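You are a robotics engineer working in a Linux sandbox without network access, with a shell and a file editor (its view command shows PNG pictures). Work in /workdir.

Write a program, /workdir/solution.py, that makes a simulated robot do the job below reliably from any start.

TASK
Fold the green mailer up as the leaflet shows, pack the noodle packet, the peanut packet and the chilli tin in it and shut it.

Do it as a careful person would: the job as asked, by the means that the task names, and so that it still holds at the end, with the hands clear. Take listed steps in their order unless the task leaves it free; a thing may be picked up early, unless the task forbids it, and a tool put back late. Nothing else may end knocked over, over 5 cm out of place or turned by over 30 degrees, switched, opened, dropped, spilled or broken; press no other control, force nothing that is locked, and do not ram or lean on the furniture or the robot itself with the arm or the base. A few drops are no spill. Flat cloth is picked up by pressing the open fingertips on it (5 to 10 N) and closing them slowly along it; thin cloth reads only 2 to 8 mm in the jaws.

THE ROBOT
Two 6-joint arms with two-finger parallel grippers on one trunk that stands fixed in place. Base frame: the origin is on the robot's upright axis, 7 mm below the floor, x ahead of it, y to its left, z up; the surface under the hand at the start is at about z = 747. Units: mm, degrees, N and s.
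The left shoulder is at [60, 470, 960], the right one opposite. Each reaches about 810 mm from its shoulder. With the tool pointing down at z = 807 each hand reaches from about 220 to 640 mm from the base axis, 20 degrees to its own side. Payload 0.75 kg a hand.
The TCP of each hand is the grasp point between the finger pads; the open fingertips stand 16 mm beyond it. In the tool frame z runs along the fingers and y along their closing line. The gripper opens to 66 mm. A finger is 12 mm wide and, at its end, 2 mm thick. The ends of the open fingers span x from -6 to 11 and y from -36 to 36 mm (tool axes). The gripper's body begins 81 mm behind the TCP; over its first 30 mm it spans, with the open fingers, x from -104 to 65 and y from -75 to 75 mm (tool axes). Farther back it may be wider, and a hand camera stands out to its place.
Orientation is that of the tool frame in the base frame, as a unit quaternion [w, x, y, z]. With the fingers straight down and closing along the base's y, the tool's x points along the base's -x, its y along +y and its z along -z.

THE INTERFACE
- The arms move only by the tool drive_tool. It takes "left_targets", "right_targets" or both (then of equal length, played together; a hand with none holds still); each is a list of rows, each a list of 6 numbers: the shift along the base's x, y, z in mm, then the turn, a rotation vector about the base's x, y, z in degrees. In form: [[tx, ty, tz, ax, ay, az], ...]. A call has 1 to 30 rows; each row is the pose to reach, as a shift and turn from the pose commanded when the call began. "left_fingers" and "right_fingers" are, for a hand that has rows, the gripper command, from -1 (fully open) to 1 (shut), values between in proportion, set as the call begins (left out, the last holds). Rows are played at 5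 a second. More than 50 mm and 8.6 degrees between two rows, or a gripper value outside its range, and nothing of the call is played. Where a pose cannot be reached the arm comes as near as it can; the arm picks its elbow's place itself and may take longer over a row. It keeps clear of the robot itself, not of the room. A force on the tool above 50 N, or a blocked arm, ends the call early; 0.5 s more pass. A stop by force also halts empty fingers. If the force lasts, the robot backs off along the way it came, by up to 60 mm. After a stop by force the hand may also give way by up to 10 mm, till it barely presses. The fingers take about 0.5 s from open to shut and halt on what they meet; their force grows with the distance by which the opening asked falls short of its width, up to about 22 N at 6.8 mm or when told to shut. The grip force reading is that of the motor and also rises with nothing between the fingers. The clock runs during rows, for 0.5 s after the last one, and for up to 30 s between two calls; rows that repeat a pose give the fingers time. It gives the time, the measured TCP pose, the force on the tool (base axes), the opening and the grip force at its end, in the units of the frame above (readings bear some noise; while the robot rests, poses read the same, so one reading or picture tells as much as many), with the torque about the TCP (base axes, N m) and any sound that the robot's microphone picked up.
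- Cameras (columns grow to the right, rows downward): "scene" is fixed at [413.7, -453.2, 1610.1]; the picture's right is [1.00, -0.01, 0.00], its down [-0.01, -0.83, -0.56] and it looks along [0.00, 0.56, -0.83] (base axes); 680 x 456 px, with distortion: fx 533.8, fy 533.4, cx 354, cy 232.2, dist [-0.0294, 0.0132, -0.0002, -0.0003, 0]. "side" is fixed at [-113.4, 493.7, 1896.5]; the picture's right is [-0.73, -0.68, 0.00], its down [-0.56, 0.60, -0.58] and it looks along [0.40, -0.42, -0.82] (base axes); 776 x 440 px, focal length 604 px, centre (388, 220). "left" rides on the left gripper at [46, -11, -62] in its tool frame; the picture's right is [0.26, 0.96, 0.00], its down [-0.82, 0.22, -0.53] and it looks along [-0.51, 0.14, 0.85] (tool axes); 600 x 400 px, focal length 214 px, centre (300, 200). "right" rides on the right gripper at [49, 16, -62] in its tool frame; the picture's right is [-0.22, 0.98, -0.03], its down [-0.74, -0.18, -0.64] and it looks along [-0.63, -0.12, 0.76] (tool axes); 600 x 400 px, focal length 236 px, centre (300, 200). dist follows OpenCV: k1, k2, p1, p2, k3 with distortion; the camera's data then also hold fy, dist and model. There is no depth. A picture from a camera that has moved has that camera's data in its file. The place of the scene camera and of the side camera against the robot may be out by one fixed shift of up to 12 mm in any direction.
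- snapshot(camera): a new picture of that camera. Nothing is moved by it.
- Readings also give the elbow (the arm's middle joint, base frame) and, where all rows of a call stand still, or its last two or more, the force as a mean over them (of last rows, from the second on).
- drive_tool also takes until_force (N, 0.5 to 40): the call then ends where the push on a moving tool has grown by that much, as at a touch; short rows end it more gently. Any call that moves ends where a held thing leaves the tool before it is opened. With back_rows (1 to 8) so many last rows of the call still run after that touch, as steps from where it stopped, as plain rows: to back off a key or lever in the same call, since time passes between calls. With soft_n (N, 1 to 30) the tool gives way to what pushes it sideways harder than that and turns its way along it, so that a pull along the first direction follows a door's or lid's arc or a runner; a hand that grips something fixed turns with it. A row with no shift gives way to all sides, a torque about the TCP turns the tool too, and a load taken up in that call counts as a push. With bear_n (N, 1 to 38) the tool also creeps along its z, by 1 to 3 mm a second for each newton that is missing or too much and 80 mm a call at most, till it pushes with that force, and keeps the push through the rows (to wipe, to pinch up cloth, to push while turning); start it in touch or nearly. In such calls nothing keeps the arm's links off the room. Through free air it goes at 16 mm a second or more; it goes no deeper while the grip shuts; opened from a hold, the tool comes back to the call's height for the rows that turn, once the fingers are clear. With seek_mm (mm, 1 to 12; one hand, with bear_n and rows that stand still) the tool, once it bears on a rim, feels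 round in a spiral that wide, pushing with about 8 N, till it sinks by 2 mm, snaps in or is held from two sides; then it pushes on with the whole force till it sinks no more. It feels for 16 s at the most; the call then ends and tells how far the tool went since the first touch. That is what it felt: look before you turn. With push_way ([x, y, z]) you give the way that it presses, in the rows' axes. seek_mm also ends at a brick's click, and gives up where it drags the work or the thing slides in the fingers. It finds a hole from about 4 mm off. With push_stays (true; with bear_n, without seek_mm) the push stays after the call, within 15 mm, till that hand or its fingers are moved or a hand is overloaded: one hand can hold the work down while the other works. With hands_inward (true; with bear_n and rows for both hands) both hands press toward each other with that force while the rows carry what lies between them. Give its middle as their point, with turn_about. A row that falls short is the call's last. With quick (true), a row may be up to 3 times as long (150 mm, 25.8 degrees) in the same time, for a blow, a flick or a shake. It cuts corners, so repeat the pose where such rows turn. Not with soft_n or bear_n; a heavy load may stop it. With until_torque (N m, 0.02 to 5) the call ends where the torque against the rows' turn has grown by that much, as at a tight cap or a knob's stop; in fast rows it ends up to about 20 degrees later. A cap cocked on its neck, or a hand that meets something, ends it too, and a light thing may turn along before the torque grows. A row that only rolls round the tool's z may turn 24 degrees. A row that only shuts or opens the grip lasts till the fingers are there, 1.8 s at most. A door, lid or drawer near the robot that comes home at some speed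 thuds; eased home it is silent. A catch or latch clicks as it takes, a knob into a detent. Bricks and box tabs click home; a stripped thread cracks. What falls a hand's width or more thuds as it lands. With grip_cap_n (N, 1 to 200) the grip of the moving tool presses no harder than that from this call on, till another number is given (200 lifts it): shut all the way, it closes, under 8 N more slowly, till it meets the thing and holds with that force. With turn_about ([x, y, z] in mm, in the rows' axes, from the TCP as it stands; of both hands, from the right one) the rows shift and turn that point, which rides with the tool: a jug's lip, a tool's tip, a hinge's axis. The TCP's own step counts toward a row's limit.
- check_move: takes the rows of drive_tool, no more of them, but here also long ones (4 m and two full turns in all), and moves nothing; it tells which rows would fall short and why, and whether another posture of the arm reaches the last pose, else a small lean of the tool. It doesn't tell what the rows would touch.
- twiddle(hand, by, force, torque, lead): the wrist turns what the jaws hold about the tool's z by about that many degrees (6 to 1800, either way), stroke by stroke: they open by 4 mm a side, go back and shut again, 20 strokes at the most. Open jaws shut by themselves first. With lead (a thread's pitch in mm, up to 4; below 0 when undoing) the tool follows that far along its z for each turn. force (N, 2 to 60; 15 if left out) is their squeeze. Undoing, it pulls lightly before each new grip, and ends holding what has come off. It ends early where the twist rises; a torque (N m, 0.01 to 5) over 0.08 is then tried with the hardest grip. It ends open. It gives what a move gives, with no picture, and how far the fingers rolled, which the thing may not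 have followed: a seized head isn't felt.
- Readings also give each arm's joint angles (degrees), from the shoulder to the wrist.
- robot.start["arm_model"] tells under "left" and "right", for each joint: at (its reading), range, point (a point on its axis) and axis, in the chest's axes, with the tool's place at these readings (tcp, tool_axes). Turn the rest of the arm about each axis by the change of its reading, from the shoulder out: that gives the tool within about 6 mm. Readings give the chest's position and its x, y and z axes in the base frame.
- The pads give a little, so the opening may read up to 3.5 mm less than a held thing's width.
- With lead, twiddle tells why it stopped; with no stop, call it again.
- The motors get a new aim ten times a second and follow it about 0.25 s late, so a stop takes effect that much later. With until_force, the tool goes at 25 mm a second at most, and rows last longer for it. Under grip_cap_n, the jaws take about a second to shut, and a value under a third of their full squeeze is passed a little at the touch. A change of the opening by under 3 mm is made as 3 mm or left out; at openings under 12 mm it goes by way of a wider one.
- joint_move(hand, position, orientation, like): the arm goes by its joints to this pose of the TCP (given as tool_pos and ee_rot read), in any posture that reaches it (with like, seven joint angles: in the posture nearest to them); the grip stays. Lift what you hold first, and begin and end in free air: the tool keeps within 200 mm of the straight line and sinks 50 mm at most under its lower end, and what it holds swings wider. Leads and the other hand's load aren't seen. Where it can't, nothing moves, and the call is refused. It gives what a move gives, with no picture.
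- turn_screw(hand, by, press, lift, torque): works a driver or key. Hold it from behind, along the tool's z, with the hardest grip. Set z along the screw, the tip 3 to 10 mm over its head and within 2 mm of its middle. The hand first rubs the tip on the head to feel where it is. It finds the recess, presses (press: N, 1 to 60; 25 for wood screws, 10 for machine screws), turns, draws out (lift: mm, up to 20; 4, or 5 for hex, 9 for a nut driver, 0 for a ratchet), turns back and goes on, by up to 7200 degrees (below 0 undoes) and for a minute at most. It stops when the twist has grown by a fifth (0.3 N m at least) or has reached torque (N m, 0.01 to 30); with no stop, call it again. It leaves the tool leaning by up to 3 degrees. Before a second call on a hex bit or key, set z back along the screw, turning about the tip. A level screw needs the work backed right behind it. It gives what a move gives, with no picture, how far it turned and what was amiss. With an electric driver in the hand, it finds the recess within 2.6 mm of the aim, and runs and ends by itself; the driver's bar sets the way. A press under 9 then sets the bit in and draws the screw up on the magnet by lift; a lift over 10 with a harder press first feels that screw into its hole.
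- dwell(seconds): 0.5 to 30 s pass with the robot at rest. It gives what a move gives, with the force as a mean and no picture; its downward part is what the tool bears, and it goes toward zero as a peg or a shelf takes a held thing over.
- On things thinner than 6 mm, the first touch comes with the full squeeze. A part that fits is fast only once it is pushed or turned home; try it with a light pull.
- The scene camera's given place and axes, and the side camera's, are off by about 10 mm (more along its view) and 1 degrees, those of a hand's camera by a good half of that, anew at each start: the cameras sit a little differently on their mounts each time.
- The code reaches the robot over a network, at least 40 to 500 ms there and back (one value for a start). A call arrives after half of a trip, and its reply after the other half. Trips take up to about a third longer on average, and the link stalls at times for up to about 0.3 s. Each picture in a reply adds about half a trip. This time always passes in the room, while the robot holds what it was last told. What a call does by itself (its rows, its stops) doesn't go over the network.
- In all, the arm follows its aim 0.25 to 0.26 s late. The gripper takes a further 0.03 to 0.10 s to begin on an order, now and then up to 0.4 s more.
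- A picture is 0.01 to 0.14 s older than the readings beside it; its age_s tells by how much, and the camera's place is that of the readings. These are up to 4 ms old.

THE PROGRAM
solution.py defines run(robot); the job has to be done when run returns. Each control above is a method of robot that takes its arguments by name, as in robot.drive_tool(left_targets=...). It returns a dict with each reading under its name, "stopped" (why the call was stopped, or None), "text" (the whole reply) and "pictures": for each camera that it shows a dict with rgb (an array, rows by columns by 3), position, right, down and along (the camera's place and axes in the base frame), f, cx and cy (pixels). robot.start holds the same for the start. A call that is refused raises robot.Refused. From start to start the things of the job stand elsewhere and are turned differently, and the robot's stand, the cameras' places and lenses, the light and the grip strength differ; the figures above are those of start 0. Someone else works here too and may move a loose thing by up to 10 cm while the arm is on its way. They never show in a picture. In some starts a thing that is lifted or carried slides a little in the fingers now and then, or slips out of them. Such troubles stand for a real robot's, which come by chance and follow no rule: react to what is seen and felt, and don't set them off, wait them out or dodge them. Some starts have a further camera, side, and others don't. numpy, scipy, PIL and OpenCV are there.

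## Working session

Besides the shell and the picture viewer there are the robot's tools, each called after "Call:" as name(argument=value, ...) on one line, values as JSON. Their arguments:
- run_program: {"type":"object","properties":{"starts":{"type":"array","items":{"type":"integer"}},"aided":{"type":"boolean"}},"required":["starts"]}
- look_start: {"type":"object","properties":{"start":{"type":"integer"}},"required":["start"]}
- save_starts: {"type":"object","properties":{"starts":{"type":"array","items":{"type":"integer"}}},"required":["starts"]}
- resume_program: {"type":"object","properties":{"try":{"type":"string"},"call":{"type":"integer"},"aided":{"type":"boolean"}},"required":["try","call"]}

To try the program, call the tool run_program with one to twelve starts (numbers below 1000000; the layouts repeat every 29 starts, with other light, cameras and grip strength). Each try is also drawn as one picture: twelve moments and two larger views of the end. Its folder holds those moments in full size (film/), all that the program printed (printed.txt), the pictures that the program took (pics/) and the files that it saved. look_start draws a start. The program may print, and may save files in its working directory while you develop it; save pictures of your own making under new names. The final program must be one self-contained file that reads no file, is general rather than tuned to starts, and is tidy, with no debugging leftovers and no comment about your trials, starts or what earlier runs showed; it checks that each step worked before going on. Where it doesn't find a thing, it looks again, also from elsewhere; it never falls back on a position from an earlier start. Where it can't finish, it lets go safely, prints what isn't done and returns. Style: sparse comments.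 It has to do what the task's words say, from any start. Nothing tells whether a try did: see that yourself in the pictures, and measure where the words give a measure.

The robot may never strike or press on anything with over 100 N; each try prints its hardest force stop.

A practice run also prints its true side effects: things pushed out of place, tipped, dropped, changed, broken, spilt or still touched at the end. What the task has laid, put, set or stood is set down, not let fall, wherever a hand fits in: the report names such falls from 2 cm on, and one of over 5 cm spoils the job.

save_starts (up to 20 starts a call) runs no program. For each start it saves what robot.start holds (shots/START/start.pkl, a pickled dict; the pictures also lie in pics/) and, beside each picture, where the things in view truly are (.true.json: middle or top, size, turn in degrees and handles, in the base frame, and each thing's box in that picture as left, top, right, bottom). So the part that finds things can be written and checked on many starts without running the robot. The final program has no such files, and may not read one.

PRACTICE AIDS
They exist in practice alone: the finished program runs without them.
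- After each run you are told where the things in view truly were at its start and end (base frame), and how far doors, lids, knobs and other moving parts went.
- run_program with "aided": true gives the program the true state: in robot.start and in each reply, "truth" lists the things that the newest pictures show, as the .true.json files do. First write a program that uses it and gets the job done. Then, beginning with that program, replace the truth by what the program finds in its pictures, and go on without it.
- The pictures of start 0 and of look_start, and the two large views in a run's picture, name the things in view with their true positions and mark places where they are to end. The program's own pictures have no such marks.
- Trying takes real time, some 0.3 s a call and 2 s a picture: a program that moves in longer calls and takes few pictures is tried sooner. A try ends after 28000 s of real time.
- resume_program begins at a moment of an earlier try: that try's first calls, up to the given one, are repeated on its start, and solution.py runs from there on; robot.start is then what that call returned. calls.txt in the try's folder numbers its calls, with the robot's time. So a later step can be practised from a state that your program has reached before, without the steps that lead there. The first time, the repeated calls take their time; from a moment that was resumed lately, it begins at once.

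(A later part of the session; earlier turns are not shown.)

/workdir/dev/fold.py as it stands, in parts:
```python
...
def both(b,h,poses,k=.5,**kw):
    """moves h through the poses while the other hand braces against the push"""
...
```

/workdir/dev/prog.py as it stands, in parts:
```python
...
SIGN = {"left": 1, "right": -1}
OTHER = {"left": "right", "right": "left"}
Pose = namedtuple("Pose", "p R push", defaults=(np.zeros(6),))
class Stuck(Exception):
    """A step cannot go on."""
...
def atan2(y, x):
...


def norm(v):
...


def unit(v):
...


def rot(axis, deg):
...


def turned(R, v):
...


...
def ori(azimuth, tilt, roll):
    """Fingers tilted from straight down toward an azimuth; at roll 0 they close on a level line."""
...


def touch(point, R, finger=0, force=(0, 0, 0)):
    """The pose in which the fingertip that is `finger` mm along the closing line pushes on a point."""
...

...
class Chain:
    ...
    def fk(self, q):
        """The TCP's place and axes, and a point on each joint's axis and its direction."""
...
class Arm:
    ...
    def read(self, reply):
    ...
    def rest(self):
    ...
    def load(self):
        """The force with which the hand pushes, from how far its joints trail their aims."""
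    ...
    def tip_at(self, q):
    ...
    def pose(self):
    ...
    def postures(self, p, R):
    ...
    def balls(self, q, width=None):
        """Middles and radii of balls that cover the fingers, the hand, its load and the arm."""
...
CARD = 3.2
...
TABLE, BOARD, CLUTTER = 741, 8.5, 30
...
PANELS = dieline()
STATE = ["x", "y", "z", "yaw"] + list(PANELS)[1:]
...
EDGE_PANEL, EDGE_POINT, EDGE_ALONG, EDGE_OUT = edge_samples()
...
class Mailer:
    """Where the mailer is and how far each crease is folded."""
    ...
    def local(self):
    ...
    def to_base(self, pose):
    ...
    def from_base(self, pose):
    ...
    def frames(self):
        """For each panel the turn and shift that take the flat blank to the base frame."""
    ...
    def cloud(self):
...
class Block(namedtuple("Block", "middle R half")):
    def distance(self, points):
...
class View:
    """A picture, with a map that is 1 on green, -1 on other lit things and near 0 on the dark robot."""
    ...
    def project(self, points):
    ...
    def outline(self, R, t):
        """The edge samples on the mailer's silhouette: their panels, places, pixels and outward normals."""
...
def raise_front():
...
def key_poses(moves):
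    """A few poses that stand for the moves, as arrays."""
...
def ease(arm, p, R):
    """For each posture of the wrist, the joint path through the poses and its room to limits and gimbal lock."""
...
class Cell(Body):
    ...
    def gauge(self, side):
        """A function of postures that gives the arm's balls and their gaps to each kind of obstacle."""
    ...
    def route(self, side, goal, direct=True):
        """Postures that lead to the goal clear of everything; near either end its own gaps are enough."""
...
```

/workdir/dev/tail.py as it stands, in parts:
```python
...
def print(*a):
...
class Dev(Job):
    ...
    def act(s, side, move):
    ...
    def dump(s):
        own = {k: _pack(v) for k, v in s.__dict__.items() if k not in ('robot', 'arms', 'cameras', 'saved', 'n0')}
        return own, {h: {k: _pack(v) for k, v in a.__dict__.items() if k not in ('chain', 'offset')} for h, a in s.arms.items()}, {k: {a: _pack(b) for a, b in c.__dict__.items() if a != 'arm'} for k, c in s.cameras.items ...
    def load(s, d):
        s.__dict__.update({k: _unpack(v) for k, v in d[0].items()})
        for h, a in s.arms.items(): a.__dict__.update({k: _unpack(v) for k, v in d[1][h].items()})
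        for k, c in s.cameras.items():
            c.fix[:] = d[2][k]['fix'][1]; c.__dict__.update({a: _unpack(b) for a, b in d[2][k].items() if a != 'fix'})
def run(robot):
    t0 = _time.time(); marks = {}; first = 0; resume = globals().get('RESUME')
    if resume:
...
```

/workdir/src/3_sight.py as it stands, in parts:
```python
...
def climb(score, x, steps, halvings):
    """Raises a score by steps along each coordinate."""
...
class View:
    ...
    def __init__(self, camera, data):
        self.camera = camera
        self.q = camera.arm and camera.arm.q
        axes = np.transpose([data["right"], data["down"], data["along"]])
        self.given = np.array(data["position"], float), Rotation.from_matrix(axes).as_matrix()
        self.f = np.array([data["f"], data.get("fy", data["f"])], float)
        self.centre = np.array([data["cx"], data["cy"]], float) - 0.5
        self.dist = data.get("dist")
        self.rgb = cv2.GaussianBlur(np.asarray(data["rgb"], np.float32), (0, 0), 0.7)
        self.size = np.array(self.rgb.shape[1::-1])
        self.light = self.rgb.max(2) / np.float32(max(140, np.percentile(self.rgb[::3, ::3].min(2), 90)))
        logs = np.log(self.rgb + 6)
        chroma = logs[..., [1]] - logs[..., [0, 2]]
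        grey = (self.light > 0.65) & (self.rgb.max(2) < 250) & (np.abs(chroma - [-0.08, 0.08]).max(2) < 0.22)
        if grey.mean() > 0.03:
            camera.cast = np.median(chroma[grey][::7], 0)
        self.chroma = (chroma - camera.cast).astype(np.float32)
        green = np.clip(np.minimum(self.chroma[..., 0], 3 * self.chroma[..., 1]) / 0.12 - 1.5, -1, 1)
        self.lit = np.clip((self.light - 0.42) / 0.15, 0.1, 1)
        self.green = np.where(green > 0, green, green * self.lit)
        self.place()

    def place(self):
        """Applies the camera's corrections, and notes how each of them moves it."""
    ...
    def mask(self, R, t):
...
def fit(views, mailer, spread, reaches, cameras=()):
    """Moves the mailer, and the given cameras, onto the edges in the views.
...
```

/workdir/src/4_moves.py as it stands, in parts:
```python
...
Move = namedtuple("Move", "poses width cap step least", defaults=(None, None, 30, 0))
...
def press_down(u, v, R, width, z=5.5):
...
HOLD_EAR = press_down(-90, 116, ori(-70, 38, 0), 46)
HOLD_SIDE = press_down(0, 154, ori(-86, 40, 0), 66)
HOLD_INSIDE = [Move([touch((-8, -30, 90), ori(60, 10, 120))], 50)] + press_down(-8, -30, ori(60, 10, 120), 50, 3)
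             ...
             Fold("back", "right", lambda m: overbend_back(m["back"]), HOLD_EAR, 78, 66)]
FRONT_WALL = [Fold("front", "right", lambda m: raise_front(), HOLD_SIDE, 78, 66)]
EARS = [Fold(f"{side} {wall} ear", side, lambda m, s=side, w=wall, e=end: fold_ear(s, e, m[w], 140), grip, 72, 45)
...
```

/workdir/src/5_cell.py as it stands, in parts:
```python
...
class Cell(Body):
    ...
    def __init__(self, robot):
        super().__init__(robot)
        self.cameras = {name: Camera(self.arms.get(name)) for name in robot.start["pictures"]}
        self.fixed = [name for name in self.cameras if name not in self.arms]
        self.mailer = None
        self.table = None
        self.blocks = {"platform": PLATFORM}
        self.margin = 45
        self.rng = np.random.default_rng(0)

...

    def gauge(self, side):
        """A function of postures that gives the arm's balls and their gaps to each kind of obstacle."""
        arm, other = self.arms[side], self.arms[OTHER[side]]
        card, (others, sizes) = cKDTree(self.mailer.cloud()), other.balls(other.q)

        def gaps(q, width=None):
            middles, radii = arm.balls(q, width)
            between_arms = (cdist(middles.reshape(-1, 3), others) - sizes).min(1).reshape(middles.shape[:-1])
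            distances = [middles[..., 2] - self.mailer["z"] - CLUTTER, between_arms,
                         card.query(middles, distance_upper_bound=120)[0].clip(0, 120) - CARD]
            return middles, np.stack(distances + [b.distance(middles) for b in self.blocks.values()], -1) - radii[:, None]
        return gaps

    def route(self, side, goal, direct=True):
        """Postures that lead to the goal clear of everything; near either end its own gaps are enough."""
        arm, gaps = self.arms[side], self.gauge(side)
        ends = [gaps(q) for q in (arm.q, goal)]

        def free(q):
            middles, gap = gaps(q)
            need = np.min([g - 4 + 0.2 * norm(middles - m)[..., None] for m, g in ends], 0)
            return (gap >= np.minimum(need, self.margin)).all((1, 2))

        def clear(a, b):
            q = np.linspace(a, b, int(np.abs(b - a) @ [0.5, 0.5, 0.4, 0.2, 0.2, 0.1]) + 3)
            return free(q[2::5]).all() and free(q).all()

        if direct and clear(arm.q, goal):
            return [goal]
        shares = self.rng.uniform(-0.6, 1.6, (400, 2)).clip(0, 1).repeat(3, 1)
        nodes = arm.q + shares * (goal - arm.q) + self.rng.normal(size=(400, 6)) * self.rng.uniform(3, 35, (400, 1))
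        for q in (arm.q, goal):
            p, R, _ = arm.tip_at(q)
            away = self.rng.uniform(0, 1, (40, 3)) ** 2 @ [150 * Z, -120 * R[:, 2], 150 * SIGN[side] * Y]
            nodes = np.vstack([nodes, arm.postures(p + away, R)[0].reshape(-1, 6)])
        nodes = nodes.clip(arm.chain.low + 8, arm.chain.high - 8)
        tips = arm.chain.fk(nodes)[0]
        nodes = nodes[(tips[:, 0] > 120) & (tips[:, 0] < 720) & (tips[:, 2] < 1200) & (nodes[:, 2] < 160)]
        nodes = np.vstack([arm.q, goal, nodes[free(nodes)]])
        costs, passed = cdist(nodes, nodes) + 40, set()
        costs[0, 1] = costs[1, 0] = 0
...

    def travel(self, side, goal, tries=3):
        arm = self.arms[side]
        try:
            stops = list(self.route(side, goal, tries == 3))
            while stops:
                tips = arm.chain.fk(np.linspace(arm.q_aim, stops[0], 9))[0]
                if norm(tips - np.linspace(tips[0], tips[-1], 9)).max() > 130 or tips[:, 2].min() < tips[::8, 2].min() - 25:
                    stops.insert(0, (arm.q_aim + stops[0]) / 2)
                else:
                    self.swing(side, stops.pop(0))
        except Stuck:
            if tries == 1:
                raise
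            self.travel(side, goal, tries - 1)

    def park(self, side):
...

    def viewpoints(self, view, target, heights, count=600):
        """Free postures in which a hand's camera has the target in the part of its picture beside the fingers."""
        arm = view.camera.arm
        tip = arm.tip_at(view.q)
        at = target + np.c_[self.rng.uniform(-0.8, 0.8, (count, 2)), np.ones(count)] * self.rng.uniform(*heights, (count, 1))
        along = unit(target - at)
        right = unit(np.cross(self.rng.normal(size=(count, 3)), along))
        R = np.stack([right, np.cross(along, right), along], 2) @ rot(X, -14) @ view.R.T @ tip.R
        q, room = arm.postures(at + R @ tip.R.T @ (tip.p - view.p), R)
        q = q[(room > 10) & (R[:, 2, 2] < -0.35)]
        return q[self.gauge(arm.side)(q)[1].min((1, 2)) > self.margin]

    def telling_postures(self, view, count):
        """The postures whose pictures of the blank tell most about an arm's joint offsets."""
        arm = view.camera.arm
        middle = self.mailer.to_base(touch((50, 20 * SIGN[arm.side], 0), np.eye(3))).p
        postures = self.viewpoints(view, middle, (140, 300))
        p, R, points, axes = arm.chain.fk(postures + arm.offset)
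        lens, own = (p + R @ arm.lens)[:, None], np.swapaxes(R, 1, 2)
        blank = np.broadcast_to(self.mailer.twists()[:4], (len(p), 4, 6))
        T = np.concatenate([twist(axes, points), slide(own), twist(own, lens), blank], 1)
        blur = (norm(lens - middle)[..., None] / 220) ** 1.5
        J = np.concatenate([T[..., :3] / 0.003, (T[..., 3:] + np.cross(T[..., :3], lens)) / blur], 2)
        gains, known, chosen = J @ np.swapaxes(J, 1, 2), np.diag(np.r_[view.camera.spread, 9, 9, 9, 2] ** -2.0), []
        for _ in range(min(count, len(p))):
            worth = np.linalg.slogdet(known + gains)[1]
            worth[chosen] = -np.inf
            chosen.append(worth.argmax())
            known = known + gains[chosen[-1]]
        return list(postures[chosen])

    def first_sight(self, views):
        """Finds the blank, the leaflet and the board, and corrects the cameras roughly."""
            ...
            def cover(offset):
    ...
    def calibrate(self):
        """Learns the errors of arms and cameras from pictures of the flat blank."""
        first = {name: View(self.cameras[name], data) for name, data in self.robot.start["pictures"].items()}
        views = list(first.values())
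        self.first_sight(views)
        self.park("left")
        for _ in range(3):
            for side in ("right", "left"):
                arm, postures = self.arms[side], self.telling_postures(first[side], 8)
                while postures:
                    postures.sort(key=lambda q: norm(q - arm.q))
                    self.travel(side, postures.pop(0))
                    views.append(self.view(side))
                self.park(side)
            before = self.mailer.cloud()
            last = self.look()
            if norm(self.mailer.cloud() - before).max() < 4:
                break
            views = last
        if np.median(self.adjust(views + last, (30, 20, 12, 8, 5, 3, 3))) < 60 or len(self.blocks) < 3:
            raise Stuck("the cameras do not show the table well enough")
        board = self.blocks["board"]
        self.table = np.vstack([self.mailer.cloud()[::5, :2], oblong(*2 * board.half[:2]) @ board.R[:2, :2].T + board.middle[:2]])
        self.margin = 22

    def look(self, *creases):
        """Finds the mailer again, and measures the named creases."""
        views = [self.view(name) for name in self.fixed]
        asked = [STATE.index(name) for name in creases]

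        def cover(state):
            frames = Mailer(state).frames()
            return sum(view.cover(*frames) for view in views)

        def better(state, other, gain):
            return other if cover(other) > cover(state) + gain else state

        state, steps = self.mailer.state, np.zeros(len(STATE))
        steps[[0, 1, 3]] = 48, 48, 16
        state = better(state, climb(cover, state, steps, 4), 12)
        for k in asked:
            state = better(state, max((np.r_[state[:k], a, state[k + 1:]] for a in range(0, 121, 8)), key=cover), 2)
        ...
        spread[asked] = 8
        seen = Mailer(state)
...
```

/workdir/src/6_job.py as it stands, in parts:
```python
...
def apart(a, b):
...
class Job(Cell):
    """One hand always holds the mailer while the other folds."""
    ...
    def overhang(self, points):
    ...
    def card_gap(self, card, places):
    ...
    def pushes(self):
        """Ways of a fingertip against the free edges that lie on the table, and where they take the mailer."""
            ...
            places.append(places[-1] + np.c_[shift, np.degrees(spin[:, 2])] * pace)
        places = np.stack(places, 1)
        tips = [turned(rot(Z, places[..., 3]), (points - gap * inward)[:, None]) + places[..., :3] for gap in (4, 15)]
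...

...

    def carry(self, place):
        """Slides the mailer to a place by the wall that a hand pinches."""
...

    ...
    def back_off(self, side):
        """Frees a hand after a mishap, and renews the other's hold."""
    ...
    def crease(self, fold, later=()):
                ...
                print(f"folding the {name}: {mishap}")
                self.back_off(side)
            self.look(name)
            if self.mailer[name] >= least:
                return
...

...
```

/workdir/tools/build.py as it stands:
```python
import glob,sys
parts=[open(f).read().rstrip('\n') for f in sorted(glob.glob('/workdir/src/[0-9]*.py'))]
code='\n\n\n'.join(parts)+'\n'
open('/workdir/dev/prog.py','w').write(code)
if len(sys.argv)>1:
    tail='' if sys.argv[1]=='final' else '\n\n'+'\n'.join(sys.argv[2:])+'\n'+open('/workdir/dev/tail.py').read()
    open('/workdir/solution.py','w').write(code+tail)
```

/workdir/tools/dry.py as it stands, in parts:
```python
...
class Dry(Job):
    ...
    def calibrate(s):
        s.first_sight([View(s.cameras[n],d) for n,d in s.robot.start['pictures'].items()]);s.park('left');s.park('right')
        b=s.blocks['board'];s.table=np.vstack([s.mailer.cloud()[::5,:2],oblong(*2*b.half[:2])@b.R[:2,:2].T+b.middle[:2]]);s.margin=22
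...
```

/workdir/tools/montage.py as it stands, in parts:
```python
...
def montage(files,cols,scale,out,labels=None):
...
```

```bash
cd /workdir && python3 tools/log.py 098 255 262 2 | cut -c1-150; python3 tools/log.py 098 116 138 2 | cut -c1-100; cat > tools/views.py <<'EOF'
"""access to the pictures and states that a dev run kept"""
import os;os.environ['OMP_NUM_THREADS']=os.environ['OPENBLAS_NUM_THREADS']='1'
import sys,pickle,glob;sys.path[:0]=['/workdir/tools','/workdir/dev']
from prog import *
from montage import montage
np.set_printoptions(precision=1,suppress=True,linewidth=200)
class Mock:
    class Refused(Exception):pass
    def __init__(s,st):s.start=st
def folder(run):return glob.glob(f'/workdir/runs/{run}'+('' if '_' in run else '_*'))[0]
def records(run):
    out=[]
    with open(folder(run)+'/views.pkl','rb') as f:
        try:
            while 1:out.append(pickle.load(f))
        except EOFError:return out
def unpack(t):
    k,v=t
    return Block(*v) if k=='Block' else Pose(*v) if k=='Pose' else Mailer(v) if k=='Mailer' else {a:unpack(b) for a,b in v.items()} if k=='dict' else v
def job(run,mark=None,cls=Job):
    st,marks=pickle.load(open(folder(run)+'/marks.pkl','rb'));j=cls(Mock(st));d=marks[max(marks) if mark is None else mark][1]
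    j.__dict__.update({k:unpack(v) for k,v in d[0].items()})
    for h,a in j.arms.items():a.__dict__.update({k:unpack(v) for k,v in d[1][h].items()})
    for k,c in j.cameras.items():c.fix[:]=d[2][k]['fix'][1];c.cast=d[2][k]['cast'][1]
    return j
def view(j,r):
    for h,a in j.arms.items():a.q=r['q'][h];a.width=r['w'][h];a.rest()
    for k,c in j.cameras.items():c.fix[:]=r['fix'][k]
    if r['state'] is not None:j.mailer=Mailer(r['state'])
    return View(j.cameras[r['name']],{**r['data'],'rgb':cv2.imdecode(r['data']['rgb'],1)})
def draw(v,m=None,crop=0,k=1):
    im=cv2.resize(v.rgb[...,::-1].astype(np.uint8),None,fx=k,fy=k)
    if m is not None:
        R,t=m.frames()
        for i,p in enumerate(PANELS.values()):cv2.polylines(im,[np.round(8*((v.project(p.outline@R[i].T+t[i])+.5)*k-.5)).astype(np.int32)],True,(255,0,255),1,cv2.LINE_AA,3)
        if crop:c=(v.project(m.state[:3]+60*Z)*k).astype(int);im=cv2.copyMakeBorder(im,*[crop*2]*4,0)[c[1]+crop:c[1]+3*crop,c[0]+crop:c[0]+3*crop]
    return im.copy()
if __name__=='__main__':
    j=job(sys.argv[1]);N=[int(a) for a in sys.argv[2:]];rs=[r for r in records(sys.argv[1]) if r['n'] in N]
    montage([draw(view(j,r),j.mailer,170*(r['name'] not in SIGN)) if r['name'] not in SIGN else cv2.resize(draw(view(j,r),j.mailer),(340,227),interpolation=cv2.INTER_AREA) for r in rs],min(4,len(rs)),1,'/workdir/view/a.png',[f"{r['n']} {r['name']}" for r in rs])
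EOF
python3 tools/views.py 098 231 232 233 234 256 257 262 263
```

```text
098_start12 255 r(0,-222,59) e(3,-1,-1) L(-1,1,-1) w0 M=419,-5,747,-27,0
257 look (424,-2,748,-27) d(-2,-6,0,1)
257 PLACE (456,-22,748,-22)
258 go1 r(123,-428,212) e(0,0,0) L(0,0,-0) w0
260 go2 l(-73,-97,63) e(0,-1,3) L(-1,1,-0) w46
261 l(-31,-109,58) e(-1,0,-2) L(-2,2,2) w0 M=492,-120,801,-66,73 front=61 back=73 Louter=40 Router=10 Rfe=63
098_start12 116 l(-88,117,5) e(1,0,1) L(-1,2,1) w46
117 l(-87,116,30) e(0,-1,0) L(-4,5,0) w46
119 go2 l(1,156,31) e(1,2,1) L(2,-2,-2) w46
123 look (359,-155,748,-11) back=80
124 l(1,155,7) e(1,1,1) L(3,-3,-3) w66
125 l(2,155,5) e(1,0,-2) L(-6,6,-21) w66
129 look (359,-154,748,-11)
129 PRINT folding the front: the right arm has no free way
130 r(111,-231,68) e(0,0,0) L(1,1,-3) w66
131 l(2,154,5) e(0,0,-0) L(0,0,-27) w66
135 look (359,-154,748,-11) front:-0/-0
137 go2 r(-91,29,44) e(-1,-1,0) L(0,0,-1) w66
138 r(-91,29,4) e(0,-1,0) L(1,2,-6) w66
```

View /workdir/view/a.png

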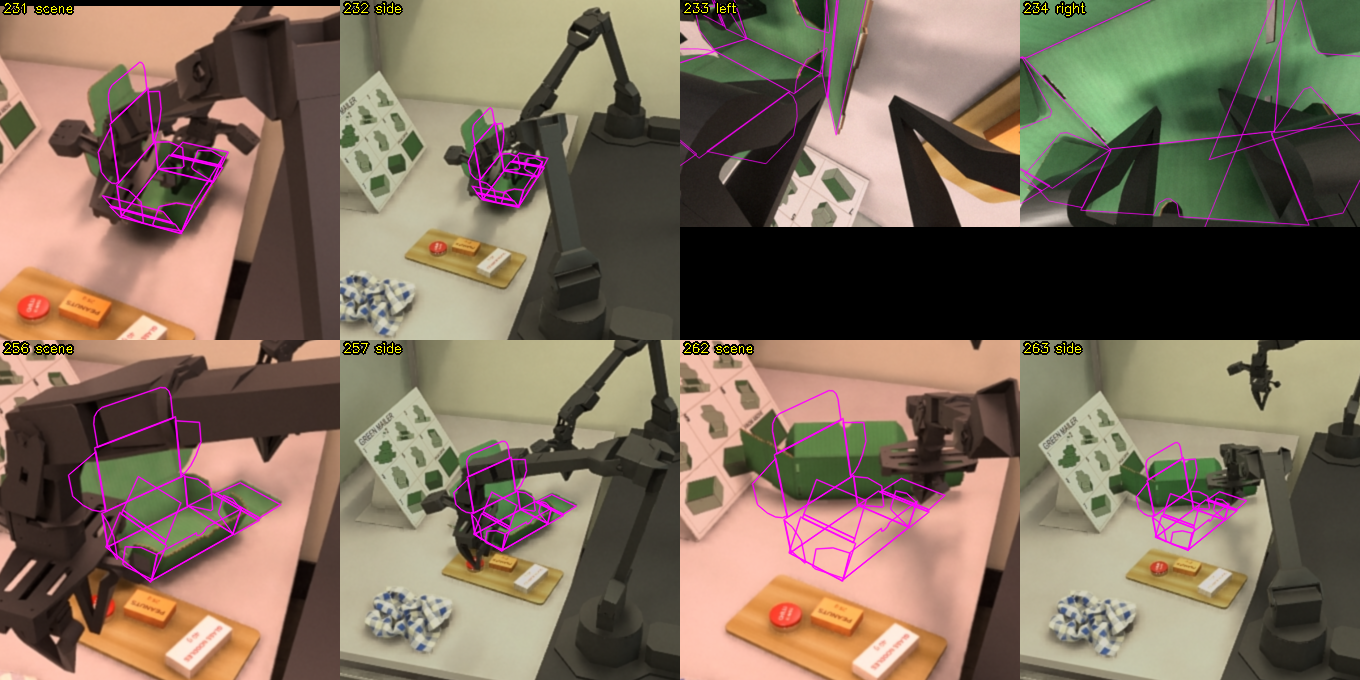

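```bash
cd /workdir && cat > /tmp/a.py <<'EOF'
import sys;sys.path[:0]=['/workdir/tools']
from views import *
import time
j=job('098',2);r=[r for r in records('098') if r['n']==129][0];view(j,r)
a=j.arms['right'];q,room=ease(a,*j.mailer.to_base(key_poses(raise_front()))[:2]);print(room,a.q,q[:,0])
goal=q[room.argmax(),0];g=j.gauge('right')
for e in(a.q,goal):G=g(e)[1];print(G.min(0),G.argmin(0))
ok=0;t=time.time()
for i in range(10):
    try:print(len(j.route('right',goal)),end=' ')
    except Stuck:print('x',end=' ')
print(time.time()-t)
for e in(a.q,goal):
    p,R,_=a.tip_at(e);m0,g0=g(e)
    for w in(20*Z,60*Z,120*Z,-40*R[:,2]+20*Z):
        qq=a.postures(p+w,R)[0];qq=qq[norm(qq-e).argmin()];m,G=g(qq);d=G-np.minimum(g0-4+.2*norm(m-m0)[:,None],22);print(w,d.min(0),d.argmin(0))
EOF
python3 /tmp/a.py
```

```text
[ 38.5 -10. ] [ -7.5  52.   91.7  44.6  96.6 -61.9] [[ 64.4  27.5 103.  -13.3  49.2  -9.4]
 [ 64.4  27.5 103.  166.7 -46.9 170.6]]
[-30.4 355.2  47.9 142.7 176.2 488.8] [25  0 10 46 30  0]
[ 13.4  63.5  40.4  32.7 391.4 188.7] [ 0 30  0 29 20 30]
x x x x x x 2 2 2 x 18.384751081466675
[ 0.  0. 20.] [ 19.9 331.9  36.  127.5 162.8 468. ] [ 0  0 10 46 30  0]
[ 0.  0. 60.] [ 51.9 323.9  34.9 140.2 180.2 472.7] [ 0  0  0 46 30  0]
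[  0.   0. 120.] [100.  319.9  37.6 156.1 206.7 485.5] [21  0 10 46 30 10]
[ 18.3 -33.3  32.5] [ 26.4 362.5  46.8 124.7 169.1 499. ] [ 0  0 38 46 30  0]
[ 0.  0. 20.] [ 20.   44.2  38.4  29.8 377.5 180.3] [10 30  0 29 20 30]
[ 0.  0. 60.] [ 52.   55.4  46.8  61.9 395.9 210.1] [10 30 38  3 20 30]
[  0.   0. 120.] [111.4  88.7  46.8  92.9 424.1 259.2] [ 0 30 38  0 20 30]
[-4.8  1.  59.7] [ 51.7  59.4  46.8  57.5 400.  209.8] [10 30 38  3 20 30]
```

```bash
cd /workdir && python3 - <<'EOF'
s=open('src/5_cell.py').read()
a=s.index('    def gauge(');b=s.index('    def travel(')
new='''    def gauge(self, side):
        """A function of postures that gives the arm's balls and their gaps to table, other arm, card and things."""
        arm, other, card = self.arms[side], self.arms[OTHER[side]], self.mailer.cloud()
        raised, (others, sizes) = cKDTree(card[card[:, 2] > self.mailer["z"] + 6]), other.balls(other.q)

        def gaps(q, width=None):
            middles, radii = arm.balls(q, width)
            distances = [middles[..., 2] - self.mailer["z"] - CLUTTER,
                         (cdist(middles.reshape(-1, 3), others) - sizes).min(1).reshape(middles.shape[:-1]),
                         raised.query(middles, distance_upper_bound=120)[0].clip(0, 120) - CARD]
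            return middles, np.stack(distances + [b.distance(middles) for b in self.blocks.values()], -1) - radii[:, None]
        return gaps

    def waypoint(self, arm, ends):
        """A random posture: one of the ends drawn back, or a scattered mix of both."""
        if self.rng.random() < 0.4:
            q = ends[self.rng.integers(2)]
            p, R, _ = arm.tip_at(q)
            away = self.rng.random(3) ** 2 @ [250 * Z, -120 * R[:, 2], 150 * SIGN[arm.side] * Y]
            q = min(arm.postures(p + away, R)[0], key=lambda near: norm(near - q))
        else:
            shares = self.rng.uniform(-0.5, 1.5, 2).clip(0, 1).repeat(3)
            q = ends[0] + shares * (ends[1] - ends[0]) + self.rng.normal(size=6) * self.rng.uniform(3, 35)
        q = q.clip(arm.chain.low + 8, arm.chain.high - 8)
        x, _, z = arm.chain.fk(q)[0]
        return q if 120 < x < 720 and z < 1200 and q[2] < 160 else self.waypoint(arm, ends)

    def route(self, side, goal, direct=True):
        """Postures that lead to the goal clear of everything; near either end its own gaps are enough."""
        arm, gaps = self.arms[side], self.gauge(side)
        ends = [gaps(q) for q in (arm.q, goal)]

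        def advance(a, b):
            q = np.linspace(a, b, int(np.abs(b - a) @ [0.5, 0.5, 0.4, 0.2, 0.2, 0.1]) + 3)
            middles, gap = gaps(q)
            need = np.min([g - 4 + 0.2 * norm(middles - m)[..., None] for m, g in ends], 0)
            free = (gap >= np.minimum(need, self.margin)).all((1, 2))
            return b if free.all() else q[int(0.7 * free.argmin())]

        def shortened(path):
            if len(path) == 1:
                return []
            k = next(k for k in range(len(path) - 1, 0, -1) if k == 1 or advance(path[0], path[k]) is path[k])
            return [path[k]] + shortened(path[k:])

        if direct and advance(arm.q, goal) is goal:
            return [goal]
        trees, found = ([[arm.q]], [[goal]]), []
        for i in range(600):
            target, paths = self.waypoint(arm, (arm.q, goal)), {}
            for k in (i % 2, 1 - i % 2):
                paths[k] = min(trees[k], key=lambda path: norm(path[-1] - target))
                reached, target = target, advance(paths[k][-1], target)
                if norm(target - paths[k][-1]) > 3:
                    trees[k].append(paths[k] + [target])
            if reached is target:
                path = paths[0] + [target] + paths[1][::-1]
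                found.append(shortened(path) if direct else path[1:2] + shortened(path[1:]))
            if found and i > 40:
                return min(found, key=lambda path: np.sum(norm(np.diff([arm.q] + path, axis=0)) + 40))
        raise Stuck(f"the {side} arm has no free way")

'''
s=s[:a]+new+s[b:]
s=s.replace("stops = list(self.route(side, goal, tries == 3))","stops = self.route(side, goal, tries == 3)")
open('src/5_cell.py','w').write(s)
EOF
python3 tools/build.py; python3 /tmp/a.py | sed -n 5p
```

```text
3 3 3 3 3 3 3 3 2 3 14.214743614196777
```

```bash
cd /workdir && python3 - <<'EOF'
s=open('src/5_cell.py').read()
a=s.index('    def look(self')
s=s[:a]+'''    def step_back(self, side):
        """Takes a hand to where it sees the mailer well and hides little of it."""
        arm, middle = self.arms[side], self.mailer.state[:3] + 50 * Z
        postures = self.viewpoints(side, middle, (220, 320), 1.1)
        balls, cost = arm.balls(postures)[0] - middle, norm(postures - arm.q)
        for name in self.fixed:
            cost += 2 * (220 - norm(np.cross(balls, unit(self.first[name].p - middle))).min(1)).clip(0)
        self.travel(side, postures[cost.argmin()]) if len(postures) else self.park(side)

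    def look(self, *creases):
        """Finds the mailer again, and measures the named creases and the walls that still spring."""
        mailer = self.mailer
        high = [side for side, arm in self.arms.items() if arm.pose().p[2] > mailer["z"] + 150]
        views = [self.view(name) for name in self.fixed + high]
        asked = [STATE.index(name) for name in {*creases, *(w for w in ("front", "back") if 10 < mailer[w] < 87)}]
        steps = np.zeros(len(STATE))
        steps[[0, 1, 3]], steps[asked] = (48, 48, 16), 24

        def score(state):
            frames = Mailer(state).frames()
            return sum(view.cover(*frames) for view in views) - 4 * np.sum(np.abs(state - mailer.state) / steps.clip(1))

        seeds = [mailer.state] + [mailer.state * np.where(np.isin(STATE, creases), k, 1) for k in (0, 0.5) if creases]
        seen = Mailer(max((climb(score, seed, steps, 4) for seed in seeds), key=score))
        if score(seen.state) < score(np.r_[mailer.state[:4], seen.state[4:]]) + 6 * len(views):
            seen.state[:4] = mailer.state[:4]
        spread = np.r_[5, 5, 0.3, 3, np.where(np.abs(seen.state[4:]) < 3, 0.7, 2.5)]
        spread[asked] = 8
        doubt = fit(views, seen, spread, (8, 5, 3, 3))[1]
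        if (doubt[[0, 1, 3]] > [1.0, 1.0, 0.6]).any():
            fit(views + [self.view(side) for side in SIGN if side not in high], seen, spread, (10, 6, 4, 3))
        inside = np.concatenate([view.green[view.mask(*seen.frames()) > 0] for view in views])
        if np.sum(inside < -0.5) > 0.3 * np.sum(inside > 0.5):
            raise Stuck("the mailer does not look as it should")
        kept = [0, 1, 3] + asked
        mailer.state[kept] = seen.state[kept]
        return views
'''
s=s.replace('''    def viewpoints(self, view, target, heights, count=600):''','''    def viewpoints(self, side, target, heights, slant, count=900):''')
s=s.replace('''        arm = view.camera.arm
        tip = arm.tip_at(view.q)''','''        arm, view = self.arms[side], self.first[side]
        tip = arm.tip_at(view.q)''').replace("uniform(-0.8, 0.8, (count, 2))","uniform(-slant, slant, (count, 2))")
s=s.replace("def telling_postures(self, view, count):","def telling_postures(self, side, count):").replace('''        arm = view.camera.arm
        middle''','''        arm, view = self.arms[side], self.first[side]
        middle''').replace("self.viewpoints(view, middle, (140, 300))","self.viewpoints(side, middle, (140, 300), 0.8)").replace("SIGN[arm.side], 0), np.eye","SIGN[side], 0), np.eye").replace("self.gauge(arm.side)","self.gauge(side)")
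s=s.replace('''        first = {name: View(self.cameras[name], data) for name, data in self.robot.start["pictures"].items()}
        views = list(first.values())''','''        views = list(self.first.values())''').replace("self.telling_postures(first[side], 8)","self.telling_postures(side, 8)")
s=s.replace('''        self.fixed = [''','''        self.first = {name: View(self.cameras[name], data) for name, data in robot.start["pictures"].items()}
        self.fixed = [''')
open('src/5_cell.py','w').write(s)

s=open('src/3_sight.py').read()
s=s.replace("/ 0.15, 0.1, 1)","/ 0.15, 0, 1)")
open('src/3_sight.py','w').write(s)

s=open('src/4_moves.py').read()
s=s.replace("HOLD_SIDE = press_down(0, 154, ori(-86, 40, 0), 66)","HOLD_OUTER = press_down(18, 114, ori(-86, 40, 0), 40)\nHOLD_SIDE = press_down(0, 154, ori(-86, 40, 0), 66)")
s=s.replace("raise_front(), HOLD_SIDE","raise_front(), HOLD_OUTER")
open('src/4_moves.py','w').write(s)

s=open('src/6_job.py').read()
a=s.index("        places = np.stack(places, 1)");b=s.index("    def carry(")
s=s[:a]+'''        return points, inward, np.stack(places, 1)

    def nudge(self, place):
        """Pushes the mailer toward a place with the shut fingertips; False if no push brings it nearer."""
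        points, inward, places = self.pushes()
        gaps = self.card_gap(self.mailer.local().cloud()[-len(EDGE_POINT) // 2::2], places)
        cost = apart(places, place) + 3 * np.maximum.accumulate((np.minimum(gaps[:, :1], 6) - gaps).clip(0), 1)
        gauges = {side: self.gauge(side) for side in SIGN}
        for i, k in zip(*np.unravel_index(np.argsort(cost, None), cost.shape)):
            if cost[i, k] > cost[i, 0] * 0.95 - 1:
                return False
            stage, gap, up = np.array([(0, 15, 70), (0, 15, 0), *[(n, 4, 0) for n in (*range(0, k, 4), k, k)],
                                       (k, 15, 3), (k, 15, 70)]).T
            turns = rot(Z, places[i, stage, 3])
            way = turned(turns, points[i] - np.outer(gap, inward[i]) + np.outer(up, Z)) + places[i, stage, :3]
            for side in sorted(SIGN, key=lambda s: -SIGN[s] * (points[i, 1] - 60)):
                outward = atan2(*(way[0] - self.arms[side].chain.shoulder)[1::-1]) - self.mailer["yaw"]
                R = np.array([turns @ ori(outward, *angles) for angles in product((0, -20, 20, 36), (0, 90, -90))])
                q, room = ease(self.arms[side], way, R)
                for wrist, n in np.argwhere(room > 6):
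                    gap = gauges[side](q[wrist, n], 0)[1]
                    if gap[..., 3:].min() > 4 and gap[:3, :, 2].min() > 10 and self.overhang(way) < 0:
                        if gap[..., 1].min() < 100 or self.arms[OTHER[side]].pose().p[2] < place[2] + 150:
                            self.park(OTHER[side])
                        self.travel(side, q[wrist, n, 0])
                        forces = (1.5 * turns @ inward[i] - 3 * Z) * (up == 0)[:, None]
                        poses = [self.mailer.from_base(touch(*pose, 0, f)) for *pose, f in zip(way, R[n], forces)]
                        self.act(side, Move(poses[:1] * 3 + poses, 0, step=18))
                        self.mailer.state[:4] = places[i, k]
                        return True

'''+s[b:]
s=s.replace('''                self.back_off(side)
            self.look(name)''','''                self.back_off(side)
            self.step_back(side)
            self.look(name)''')
open('src/6_job.py','w').write(s)
s=open('dev/tail.py').read()
s=s.replace("('robot', 'arms', 'cameras', 'saved', 'n0')","('robot', 'arms', 'cameras', 'saved', 'n0', 'first')")
s=s.replace("if a != 'fix'})\n","if a != 'fix'})\n        for v in s.first.values(): v.place()\n")
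open('dev/tail.py','w').write(s)
s=open('tools/views.py').read()
s=s.replace("c.cast=d[2][k]['cast'][1]\n","c.cast=d[2][k]['cast'][1];j.first[k].place()\n")
open('tools/views.py','w').write(s)
s=open('tools/dry.py').read()
s=s.replace("s.first_sight([View(s.cameras[n],d) for n,d in s.robot.start['pictures'].items()])","s.first_sight(list(s.first.values()))")
open('tools/dry.py','w').write(s)
EOF
python3 tools/build.py; cat > tools/first.py <<'EOF'
import sys;sys.path[:0]=['/workdir/tools']
from dry import *
import json,glob
def layout(n):
    T={}
    for f in glob.glob(f'/workdir/shots/{n}/pics/*.true.json'):
        d=json.load(open(f))
        for t in (d if isinstance(d,list) else [v for v in d.values() if isinstance(v,list)][0]):T[t['name']]=t
    return T
def f(n):
    j=Job(Mock(pickle.load(open(f'/workdir/shots/{n}/start.pkl','rb'))));j.first_sight(list(j.first.values()));T=layout(n);M=T['green mailer']
    e=j.mailer.state[:4]-np.r_[M['centre'],(M['yaw']+270)%360-180]
    b=norm(j.blocks['board'].middle[:2]-T['small goods board']['centre'][:2]) if 'small goods board' in T and 'board' in j.blocks else -1
    return f"{n}:{norm(e[:3]):.0f}/{e[3]:.0f}/b{b:.0f}"+('' if len(j.blocks)==3 else str(list(j.blocks)))+('S' if 'side' in j.fixed else '')+('L' if j.first['scene'].p[1]>0 else 'R')
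if __name__=='__main__':
    from multiprocessing import Pool
    print(' '.join(Pool(2).map(f,range(40))))
EOF
python3 tools/first.py; python3 tools/dry.py 0 12
```

```text
0:9/-0/b6SR 1:7/-1/b9SR 2:3/-0/b3SL 3:10/0/b5SL 4:6/-0/b4SR 5:7/-0/b20SL 6:6/-0/b5SR 7:2/1/b-1SR 8:9/-1/b8SR 9:3/0/b-1SR 10:6/-0/b7SR 11:7/0/b-1SR 12:5/0/b6SL 13:1/0/b3SR 14:4/-1/b4SL 15:9/-0/b6SL 16:8/-0/b6SL 17:6/-1/b3SL 18:5/0/b16SR 19:6/-1/b-1SL 20:6/-0/b6SL 21:6/-0/b7SR 22:10/-0/b8SL 23:6/0/b20SR 24:9/-0/b11SL 25:4/-1/b2SR 26:9/-0/b11SL 27:4/-0/b-1SL 28:10/1/b-1SR 29:5/-0/b4SL 30:7/-1/b6SR 31:4/-0/b3SR 32:7/-1/b3SL 33:4/-1/b3SL 34:9/-0/b24SL 35:4/-0/b3SR 36:5/-0/b6SL 37:2/-0/b-1SL 38:3/-0/b0SR 39:4/-0/b3SR
0 - 1>367,-168,-8 - - - 2>393,-124,1 - - - -(0:far5 0:boar4) - - 0>338,-92,-10 - - - - 0>350,-92,-10 | 521s 80h cpu26
12 - 2>355,-163,-10 - 1>379,-172,2 - - - - - 1.1>384,-80,-12(0:boar-7) - - 0>344,-100,-12 - - - - - | 530s 82h cpu32
```

```bash
cd /workdir && python3 tools/build.py dev "RESUME=('098',2)"
```

```text
(no output)
```

Call:
resume_program(try="098_start12", call=115, aided=true)

```text
start 12: the program ran to its end; ended at 483 s after 214 calls; force stops 0; side effects: kit box left side is still touched; kit box left inner is still touched; picture: runs/099_start12/film.png
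truly, at the start (base frame, mm): green mailer middle [331.0, -129.0, 747.0], turned -90.0 degrees; noodle packet middle [297.0, 224.0, 764.0], turned 72.0 degrees; green mailer inside top [335.0, -129.0, 749.0], turned -90.0 degrees; peanut packet middle [385.0, 182.0, 763.0], turned -5.0 degrees; chilli tin middle [452.0, 210.0, 763.0], turned -78.0 degrees; green mailer front wall middle [243.0, -129.0, 747.0], turned to 0.0 degrees (shut 90.0, open 0.0); green mailer back wall middle [419.0, -128.0, 747.0], turned to -0.0 degrees (shut 90.0, open 0.0); small goods board middle [379.0, 206.0, 750.0], turned -99.0 degrees; green mailer left outer wall middle [330.0, -4.0, 747.0], turned to -0.0 degrees (shut 90.0, open 0.0); green mailer left front ear middle [244.0, -14.0, 747.0], turned to -0.0 degrees (shut 90.0, open 0.0); green mailer left back ear middle [417.0, -13.0, 747.0], turned to 0.0 degrees (shut 90.0, open 0.0); green mailer left wall top middle [330.0, 31.0, 747.0], turned to 0.0 degrees (shut 90.0, open 0.0); green mailer right outer wall middle [331.0, -254.0, 747.0], turned to -0.0 degrees (shut 90.0, open 0.0); green mailer right front ear middle [245.0, -244.0, 747.0], turned to -0.0 degrees (shut 90.0, open 0.0); green mailer right back ear middle [418.0, -243.0, 747.0], turned to 0.0 degrees (shut 90.0, open 0.0); green mailer left inner wall middle [330.0, 66.0, 747.0], turned to 0.0 degrees (shut 90.0, open 0.0)
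truly, at the end (base frame, mm): green mailer middle [446.0, -42.0, 747.0], turned -102.0 degrees; noodle packet middle [297.0, 224.0, 764.0], turned 72.0 degrees; green mailer inside top [450.0, -43.0, 749.0], turned -102.0 degrees; peanut packet middle [385.0, 182.0, 763.0], turned -5.0 degrees; chilli tin middle [452.0, 210.0, 763.0], turned -78.0 degrees; green mailer left inner wall middle [462.0, 28.0, 792.0], turned to 110.9 degrees (shut 90.0, open 0.0); green mailer left wall top middle [466.0, 48.0, 814.0], turned to 32.2 degrees (shut 90.0, open 0.0); green mailer left outer wall middle [466.0, 49.0, 779.0], turned to 89.6 degrees (shut 90.0, open 0.0); green mailer right front ear middle [390.0, -129.0, 781.0], turned to 72.7 degrees (shut 90.0, open 0.0); green mailer right back ear middle [469.0, -146.0, 784.0], turned to 75.3 degrees (shut 90.0, open 0.0); green mailer left back ear middle [508.0, 37.0, 785.0], turned to 89.3 degrees (shut 90.0, open 0.0); green mailer left front ear middle [431.0, 54.0, 781.0], turned to 89.4 degrees (shut 90.0, open 0.0); green mailer right outer wall middle [420.0, -164.0, 748.0], turned to 0.1 degrees (shut 90.0, open 0.0); green mailer right wall top middle [412.0, -198.0, 748.0], turned to 0.0 degrees (shut 90.0, open 0.0); green mailer right inner wall middle [405.0, -232.0, 748.0], turned to 0.0 degrees (shut 90.0, open 0.0); green mailer back wall middle [513.0, -56.0, 777.0], turned to 69.5 degrees (shut 90.0, open 0.0)
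truly, parts that move: green mailer front wall turns from 90 (shut) to 0 (open) degrees: 0 at the start, 0 to 141.6 on the way, 82 at the end; green mailer back wall turns from 90 (shut) to 0 (open) degrees: -0 at the start, -0 to 147.6 on the way, 69.5 at the end; green mailer left outer wall turns from 90 (shut) to 0 (open) degrees: -0 at the start, -0 to 98.9 on the way, 89.6 at the end; green mailer left front ear turns from 90 (shut) to 0 (open) degrees: -0 at the start, -17.9 to 129.5 on the way, 89.4 at the end; green mailer left back ear turns from 90 (shut) to 0 (open) degrees: 0 at the start, -9.7 to 134.7 on the way, 89.3 at the end; green mailer left wall top turns from 90 (shut) to 0 (open) degrees: 0 at the start, -0.1 to 60.2 on the way, 32.2 at the end; green mailer right outer wall turns from 90 (shut) to 0 (open) degrees: -0 at the start, -0 to 0.8 on the way, 0.1 at the end; green mailer right front ear turns from 90 (shut) to 0 (open) degrees: -0 at the start, -10.8 to 133.5 on the way, 72.7 at the end
STUCK step 4: the tabs of the left wall did not click
marks 0:0 1:48 2:115 3:144 4:232 sim 483 real 473
```

```bash
cd /workdir && python3 tools/log.py 099
```

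```text
099_start12 #144 front:80/78 | #166 Rbe:72/76 | #201 Rfe:71/74 | #222 Lbe:78/74 | #232 Lfe:71/71 | #245 Louter:46/45 | #321 !  stopped in row 4 (left hand): the held thing left the tool; the commanded pose is now the measured one M=448,-44,747,-13,0 fron | #329 PRINT STUCK step 4: the tabs of the left wall did not click | #329 PRINT marks 0:0 1:48 2:115 3:144 4:232 sim 483 real 473
```

```bash
cd /workdir && python3 tools/log.py 099 130 232 1 | grep -v "^[0-9]* \(CREASE\|STEP\)" | cut -c1-130; python3 tools/log.py 099 240 308 1 | grep -o "PLACE.*\|M=.*" | tr '\n' ' '; python3 tools/log.py 099 302 330 2 | cut -c1-190
```

```text
099_start12 137 r(-80,29,46) e(-2,-1,-1) L(7,3,2) w55 front=37
138 r(-49,29,53) e(3,-1,-1) L(3,-2,3) w44 front=74
139 r(-5,30,37) e(2,0,0) L(4,0,-4) w34 front=142 Lfe=-18 Rfe=-11
140 r(-60,29,94) e(0,-1,-1) L(0,1,0) w34 front=78 Lfe=-5 Rfe=-1
144 look (361,-155,748,-11) front:80/78
160 r(86,-138,13) e(11,-13,2) L(-2,7,-2) w0 Rbe=-20
161 r(28,-65,15) e(-1,-1,0) L(6,8,-9) w0 back=74 Rbe=138
162 r(36,-165,28) e(1,0,1) L(2,2,-3) w0 Rbe=76
166 look (360,-156,748,-11) Rbe:72/76
166 PLACE (360,-176,748,-2)
171 l(-49,212,67) e(0,1,-3) L(-2,1,2) w0 M=355,-180,747,-8,0
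174 PLACE (375,-167,748,-1)
178 r(-33,-191,70) e(-1,0,-0) L(-2,-1,2) w0 M=364,-182,747,-2,0
195 r(-76,-124,10) e(-1,0,0) L(0,-1,3) w0 front=84 Rfe=10
196 r(-28,-65,18) e(2,-1,1) L(1,2,-2) w0 front=74 Rfe=134
197 r(-36,-164,28) e(1,1,0) L(-2,-1,-0) w0 Rfe=74
201 look (368,-180,748,-2) Rfe:71/74
215 l(31,65,21) e(0,1,2) L(3,-6,-3) w0 back=72 Lbe=135
216 l(39,165,29) e(1,0,-0) L(-2,2,2) w0 Lbe=74
222 look (369,-182,748,-2) Lbe:78/74
225 l(-80,123,12) e(-4,-1,3) L(1,0,-2) w0 front=80 Lfe=6
226 l(-26,66,21) e(5,2,2) L(-2,1,1) w0 front=73 Lfe=130
227 l(-37,164,30) e(1,-1,1) L(-1,2,-0) w0 Lfe=71
232 look (369,-182,748,-2) Lfe:71/71
PLACE (422,-112,748,-25) M=390,-111,747,-19,0 PLACE (422,-112,748,-25) M=397,-98,747,-22,0 PLACE (450,-65,748,-22) M=416,-60,747,-23,0 PLACE (452,-39,748,-23) M=431,-35,747,-24,0 PLACE (459,-34,748,-21) M=438,-39,748,-20,0 PLACE (466,-37,748,-20) M=442,-40,747,-17,0 PLACE (479,-39,748,-17) M=448,-42,747,-14,0 PLACE (480,-41,748,-16) M=450,-42,747,-13,0 PLACE (477,-41,748,-17) 099_start12 302 l(3,164,81) e(0,1,-2) L(2,-1,-2) w30 Louter=57 Lfe=74
303 l(10,101,86) e(3,5,2) L(3,-3,-1) w66 back=67 Louter=92 Lfe=93 Lbe=93 Ltop=8 Linner=7
304 l(20,80,65) e(14,11,15) L(6,-8,-15) w66 Louter=97 Lfe=108 Lbe=109 Ltop=33 Linner=11
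305 l(26,84,69) e(19,13,27) L(7,-9,-17) w64
306 l(31,87,72) e(24,15,35) L(13,-13,-20) w55 Ltop=37 Linner=7
307 r(-6,-31,7) e(0,-1,-0) L(1,3,-3) w50 Lfe=111 Lbe=111
308 r(-5,-33,30) e(1,-2,-2) L(-1,0,1) w50 Lfe=116 Lbe=116 Ltop=52 Linner=19
310 go2 r(0,-129,85) e(-1,1,0) L(-1,-2,3) w50 Ltop=56
312 look (453,-42,748,-13)
313 r(-2,-84,64) e(-2,0,2) L(2,2,-9) w66 Louter=99
314 r(-1,-84,62) e(-1,0,2) L(-1,-1,-11) w51 back=71 Lbe=121 Ltop=59
315 r(-1,-81,61) e(-1,3,4) L(3,3,-11) w39 Lfe=120 Rfe=78 Rbe=80
316 r(-1,-80,59) e(-1,4,5) L(2,2,-13) w28 Lfe=122 Rbe=76
317 r(5,-86,51) e(5,-2,2) L(0,3,-16) w17 back=69 Louter=92 Lfe=106 Lbe=106 Rfe=72 Linner=27
318 r(2,-89,37) e(2,-5,-9) L(-2,-1,-4) w8 Lfe=104
320 look (453,-42,748,-13)
321 !  stopped in row 4 (left hand): the held thing left the tool; the commanded pose is now the measured one M=448,-44,747,-13,0 front=82 Louter=89 Lfe=89 Lbe=90 Ltop=35 Lin
322 l(9,76,36) e(5,0,6) L(-6,3,1) w40
323 l(8,77,37) e(7,-3,11) L(-1,0,-6) w34 Ltop=30 Linner=108
324 l(8,77,39) e(7,-7,15) L(1,0,-9) w32 Linner=110
325 l(4,79,42) e(7,-11,15) L(-9,7,-2) w31 M=447,-42,747,-12,0
326 l(4,80,42) e(7,-11,15) L(-9,7,-24) w30
327 l(5,80,38) e(8,-11,11) L(-2,2,-28) w31
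328 l(5,80,37) e(8,-11,10) L(-5,5,-20) w30 Ltop=32
329 l(4,80,37) e(7,-11,11) L(-10,8,-6) w31
329 PRINT STUCK step 4: the tabs of the left wall did not click
329 PRINT marks 0:0 1:48 2:115 3:144 4:232 sim 483 real 473
```

```bash
cd /workdir && cat > /tmp/a.py <<'EOF'
import sys;sys.path[:0]=['/workdir/tools']
from views import *
print(' '.join(f"{r['n']}:{Mailer(r['state'])['back']:.0f}/{r['A']['back']:.0f},{Mailer(r['state'])['front']:.0f}/{r['A']['front']:.0f}" for r in records('099') if r['name']=='scene'))
EOF
python3 /tmp/a.py; grep -n "14[0-9]\|15[0-9]\|16[0-9]" runs/0[3-6]*/printed.txt | grep -o "^runs/[0-9]*\|back=1[4-7][0-9]\|front=1[4-7][0-9]\| L\[[^]]*\]" | tr '\n' ' ' | sed 's/runs/\nruns/g' | grep "back=\|front=" | awk '!s[$0]++' | cut -c1-90 | tail -14
```

```text
120:81/80,-0/-0 126:81/80,-0/-0 142:81/80,78/78 149:81/80,80/78 154:81/80,79/78 164:81/74,80/78 172:75/74,79/78 179:74/73,78/77 184:73/73,71/77 190:73/73,72/77 199:74/73,77/74 208:73/73,75/74 220:74/72,73/74 230:72/72,74/73 243:73/69,73/68 251:70/68,70/68 256:69/68,70/68 261:69/68,74/68 266:68/68,74/68 271:68/68,75/68 276:69/68,77/68 281:68/68,78/68 286:68/68,76/68 291:68/68,74/68 297:68/68,68/68 311:68/67,55/67 319:88/69,88/67
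runs/053  L[ -4   0 -12] back=141 
runs/061  L[ -3   5 -22] back=141 
runs/061  L[ -4   4 -27] back=143 
runs/069  L[ 4  0 -7] front=140 
```

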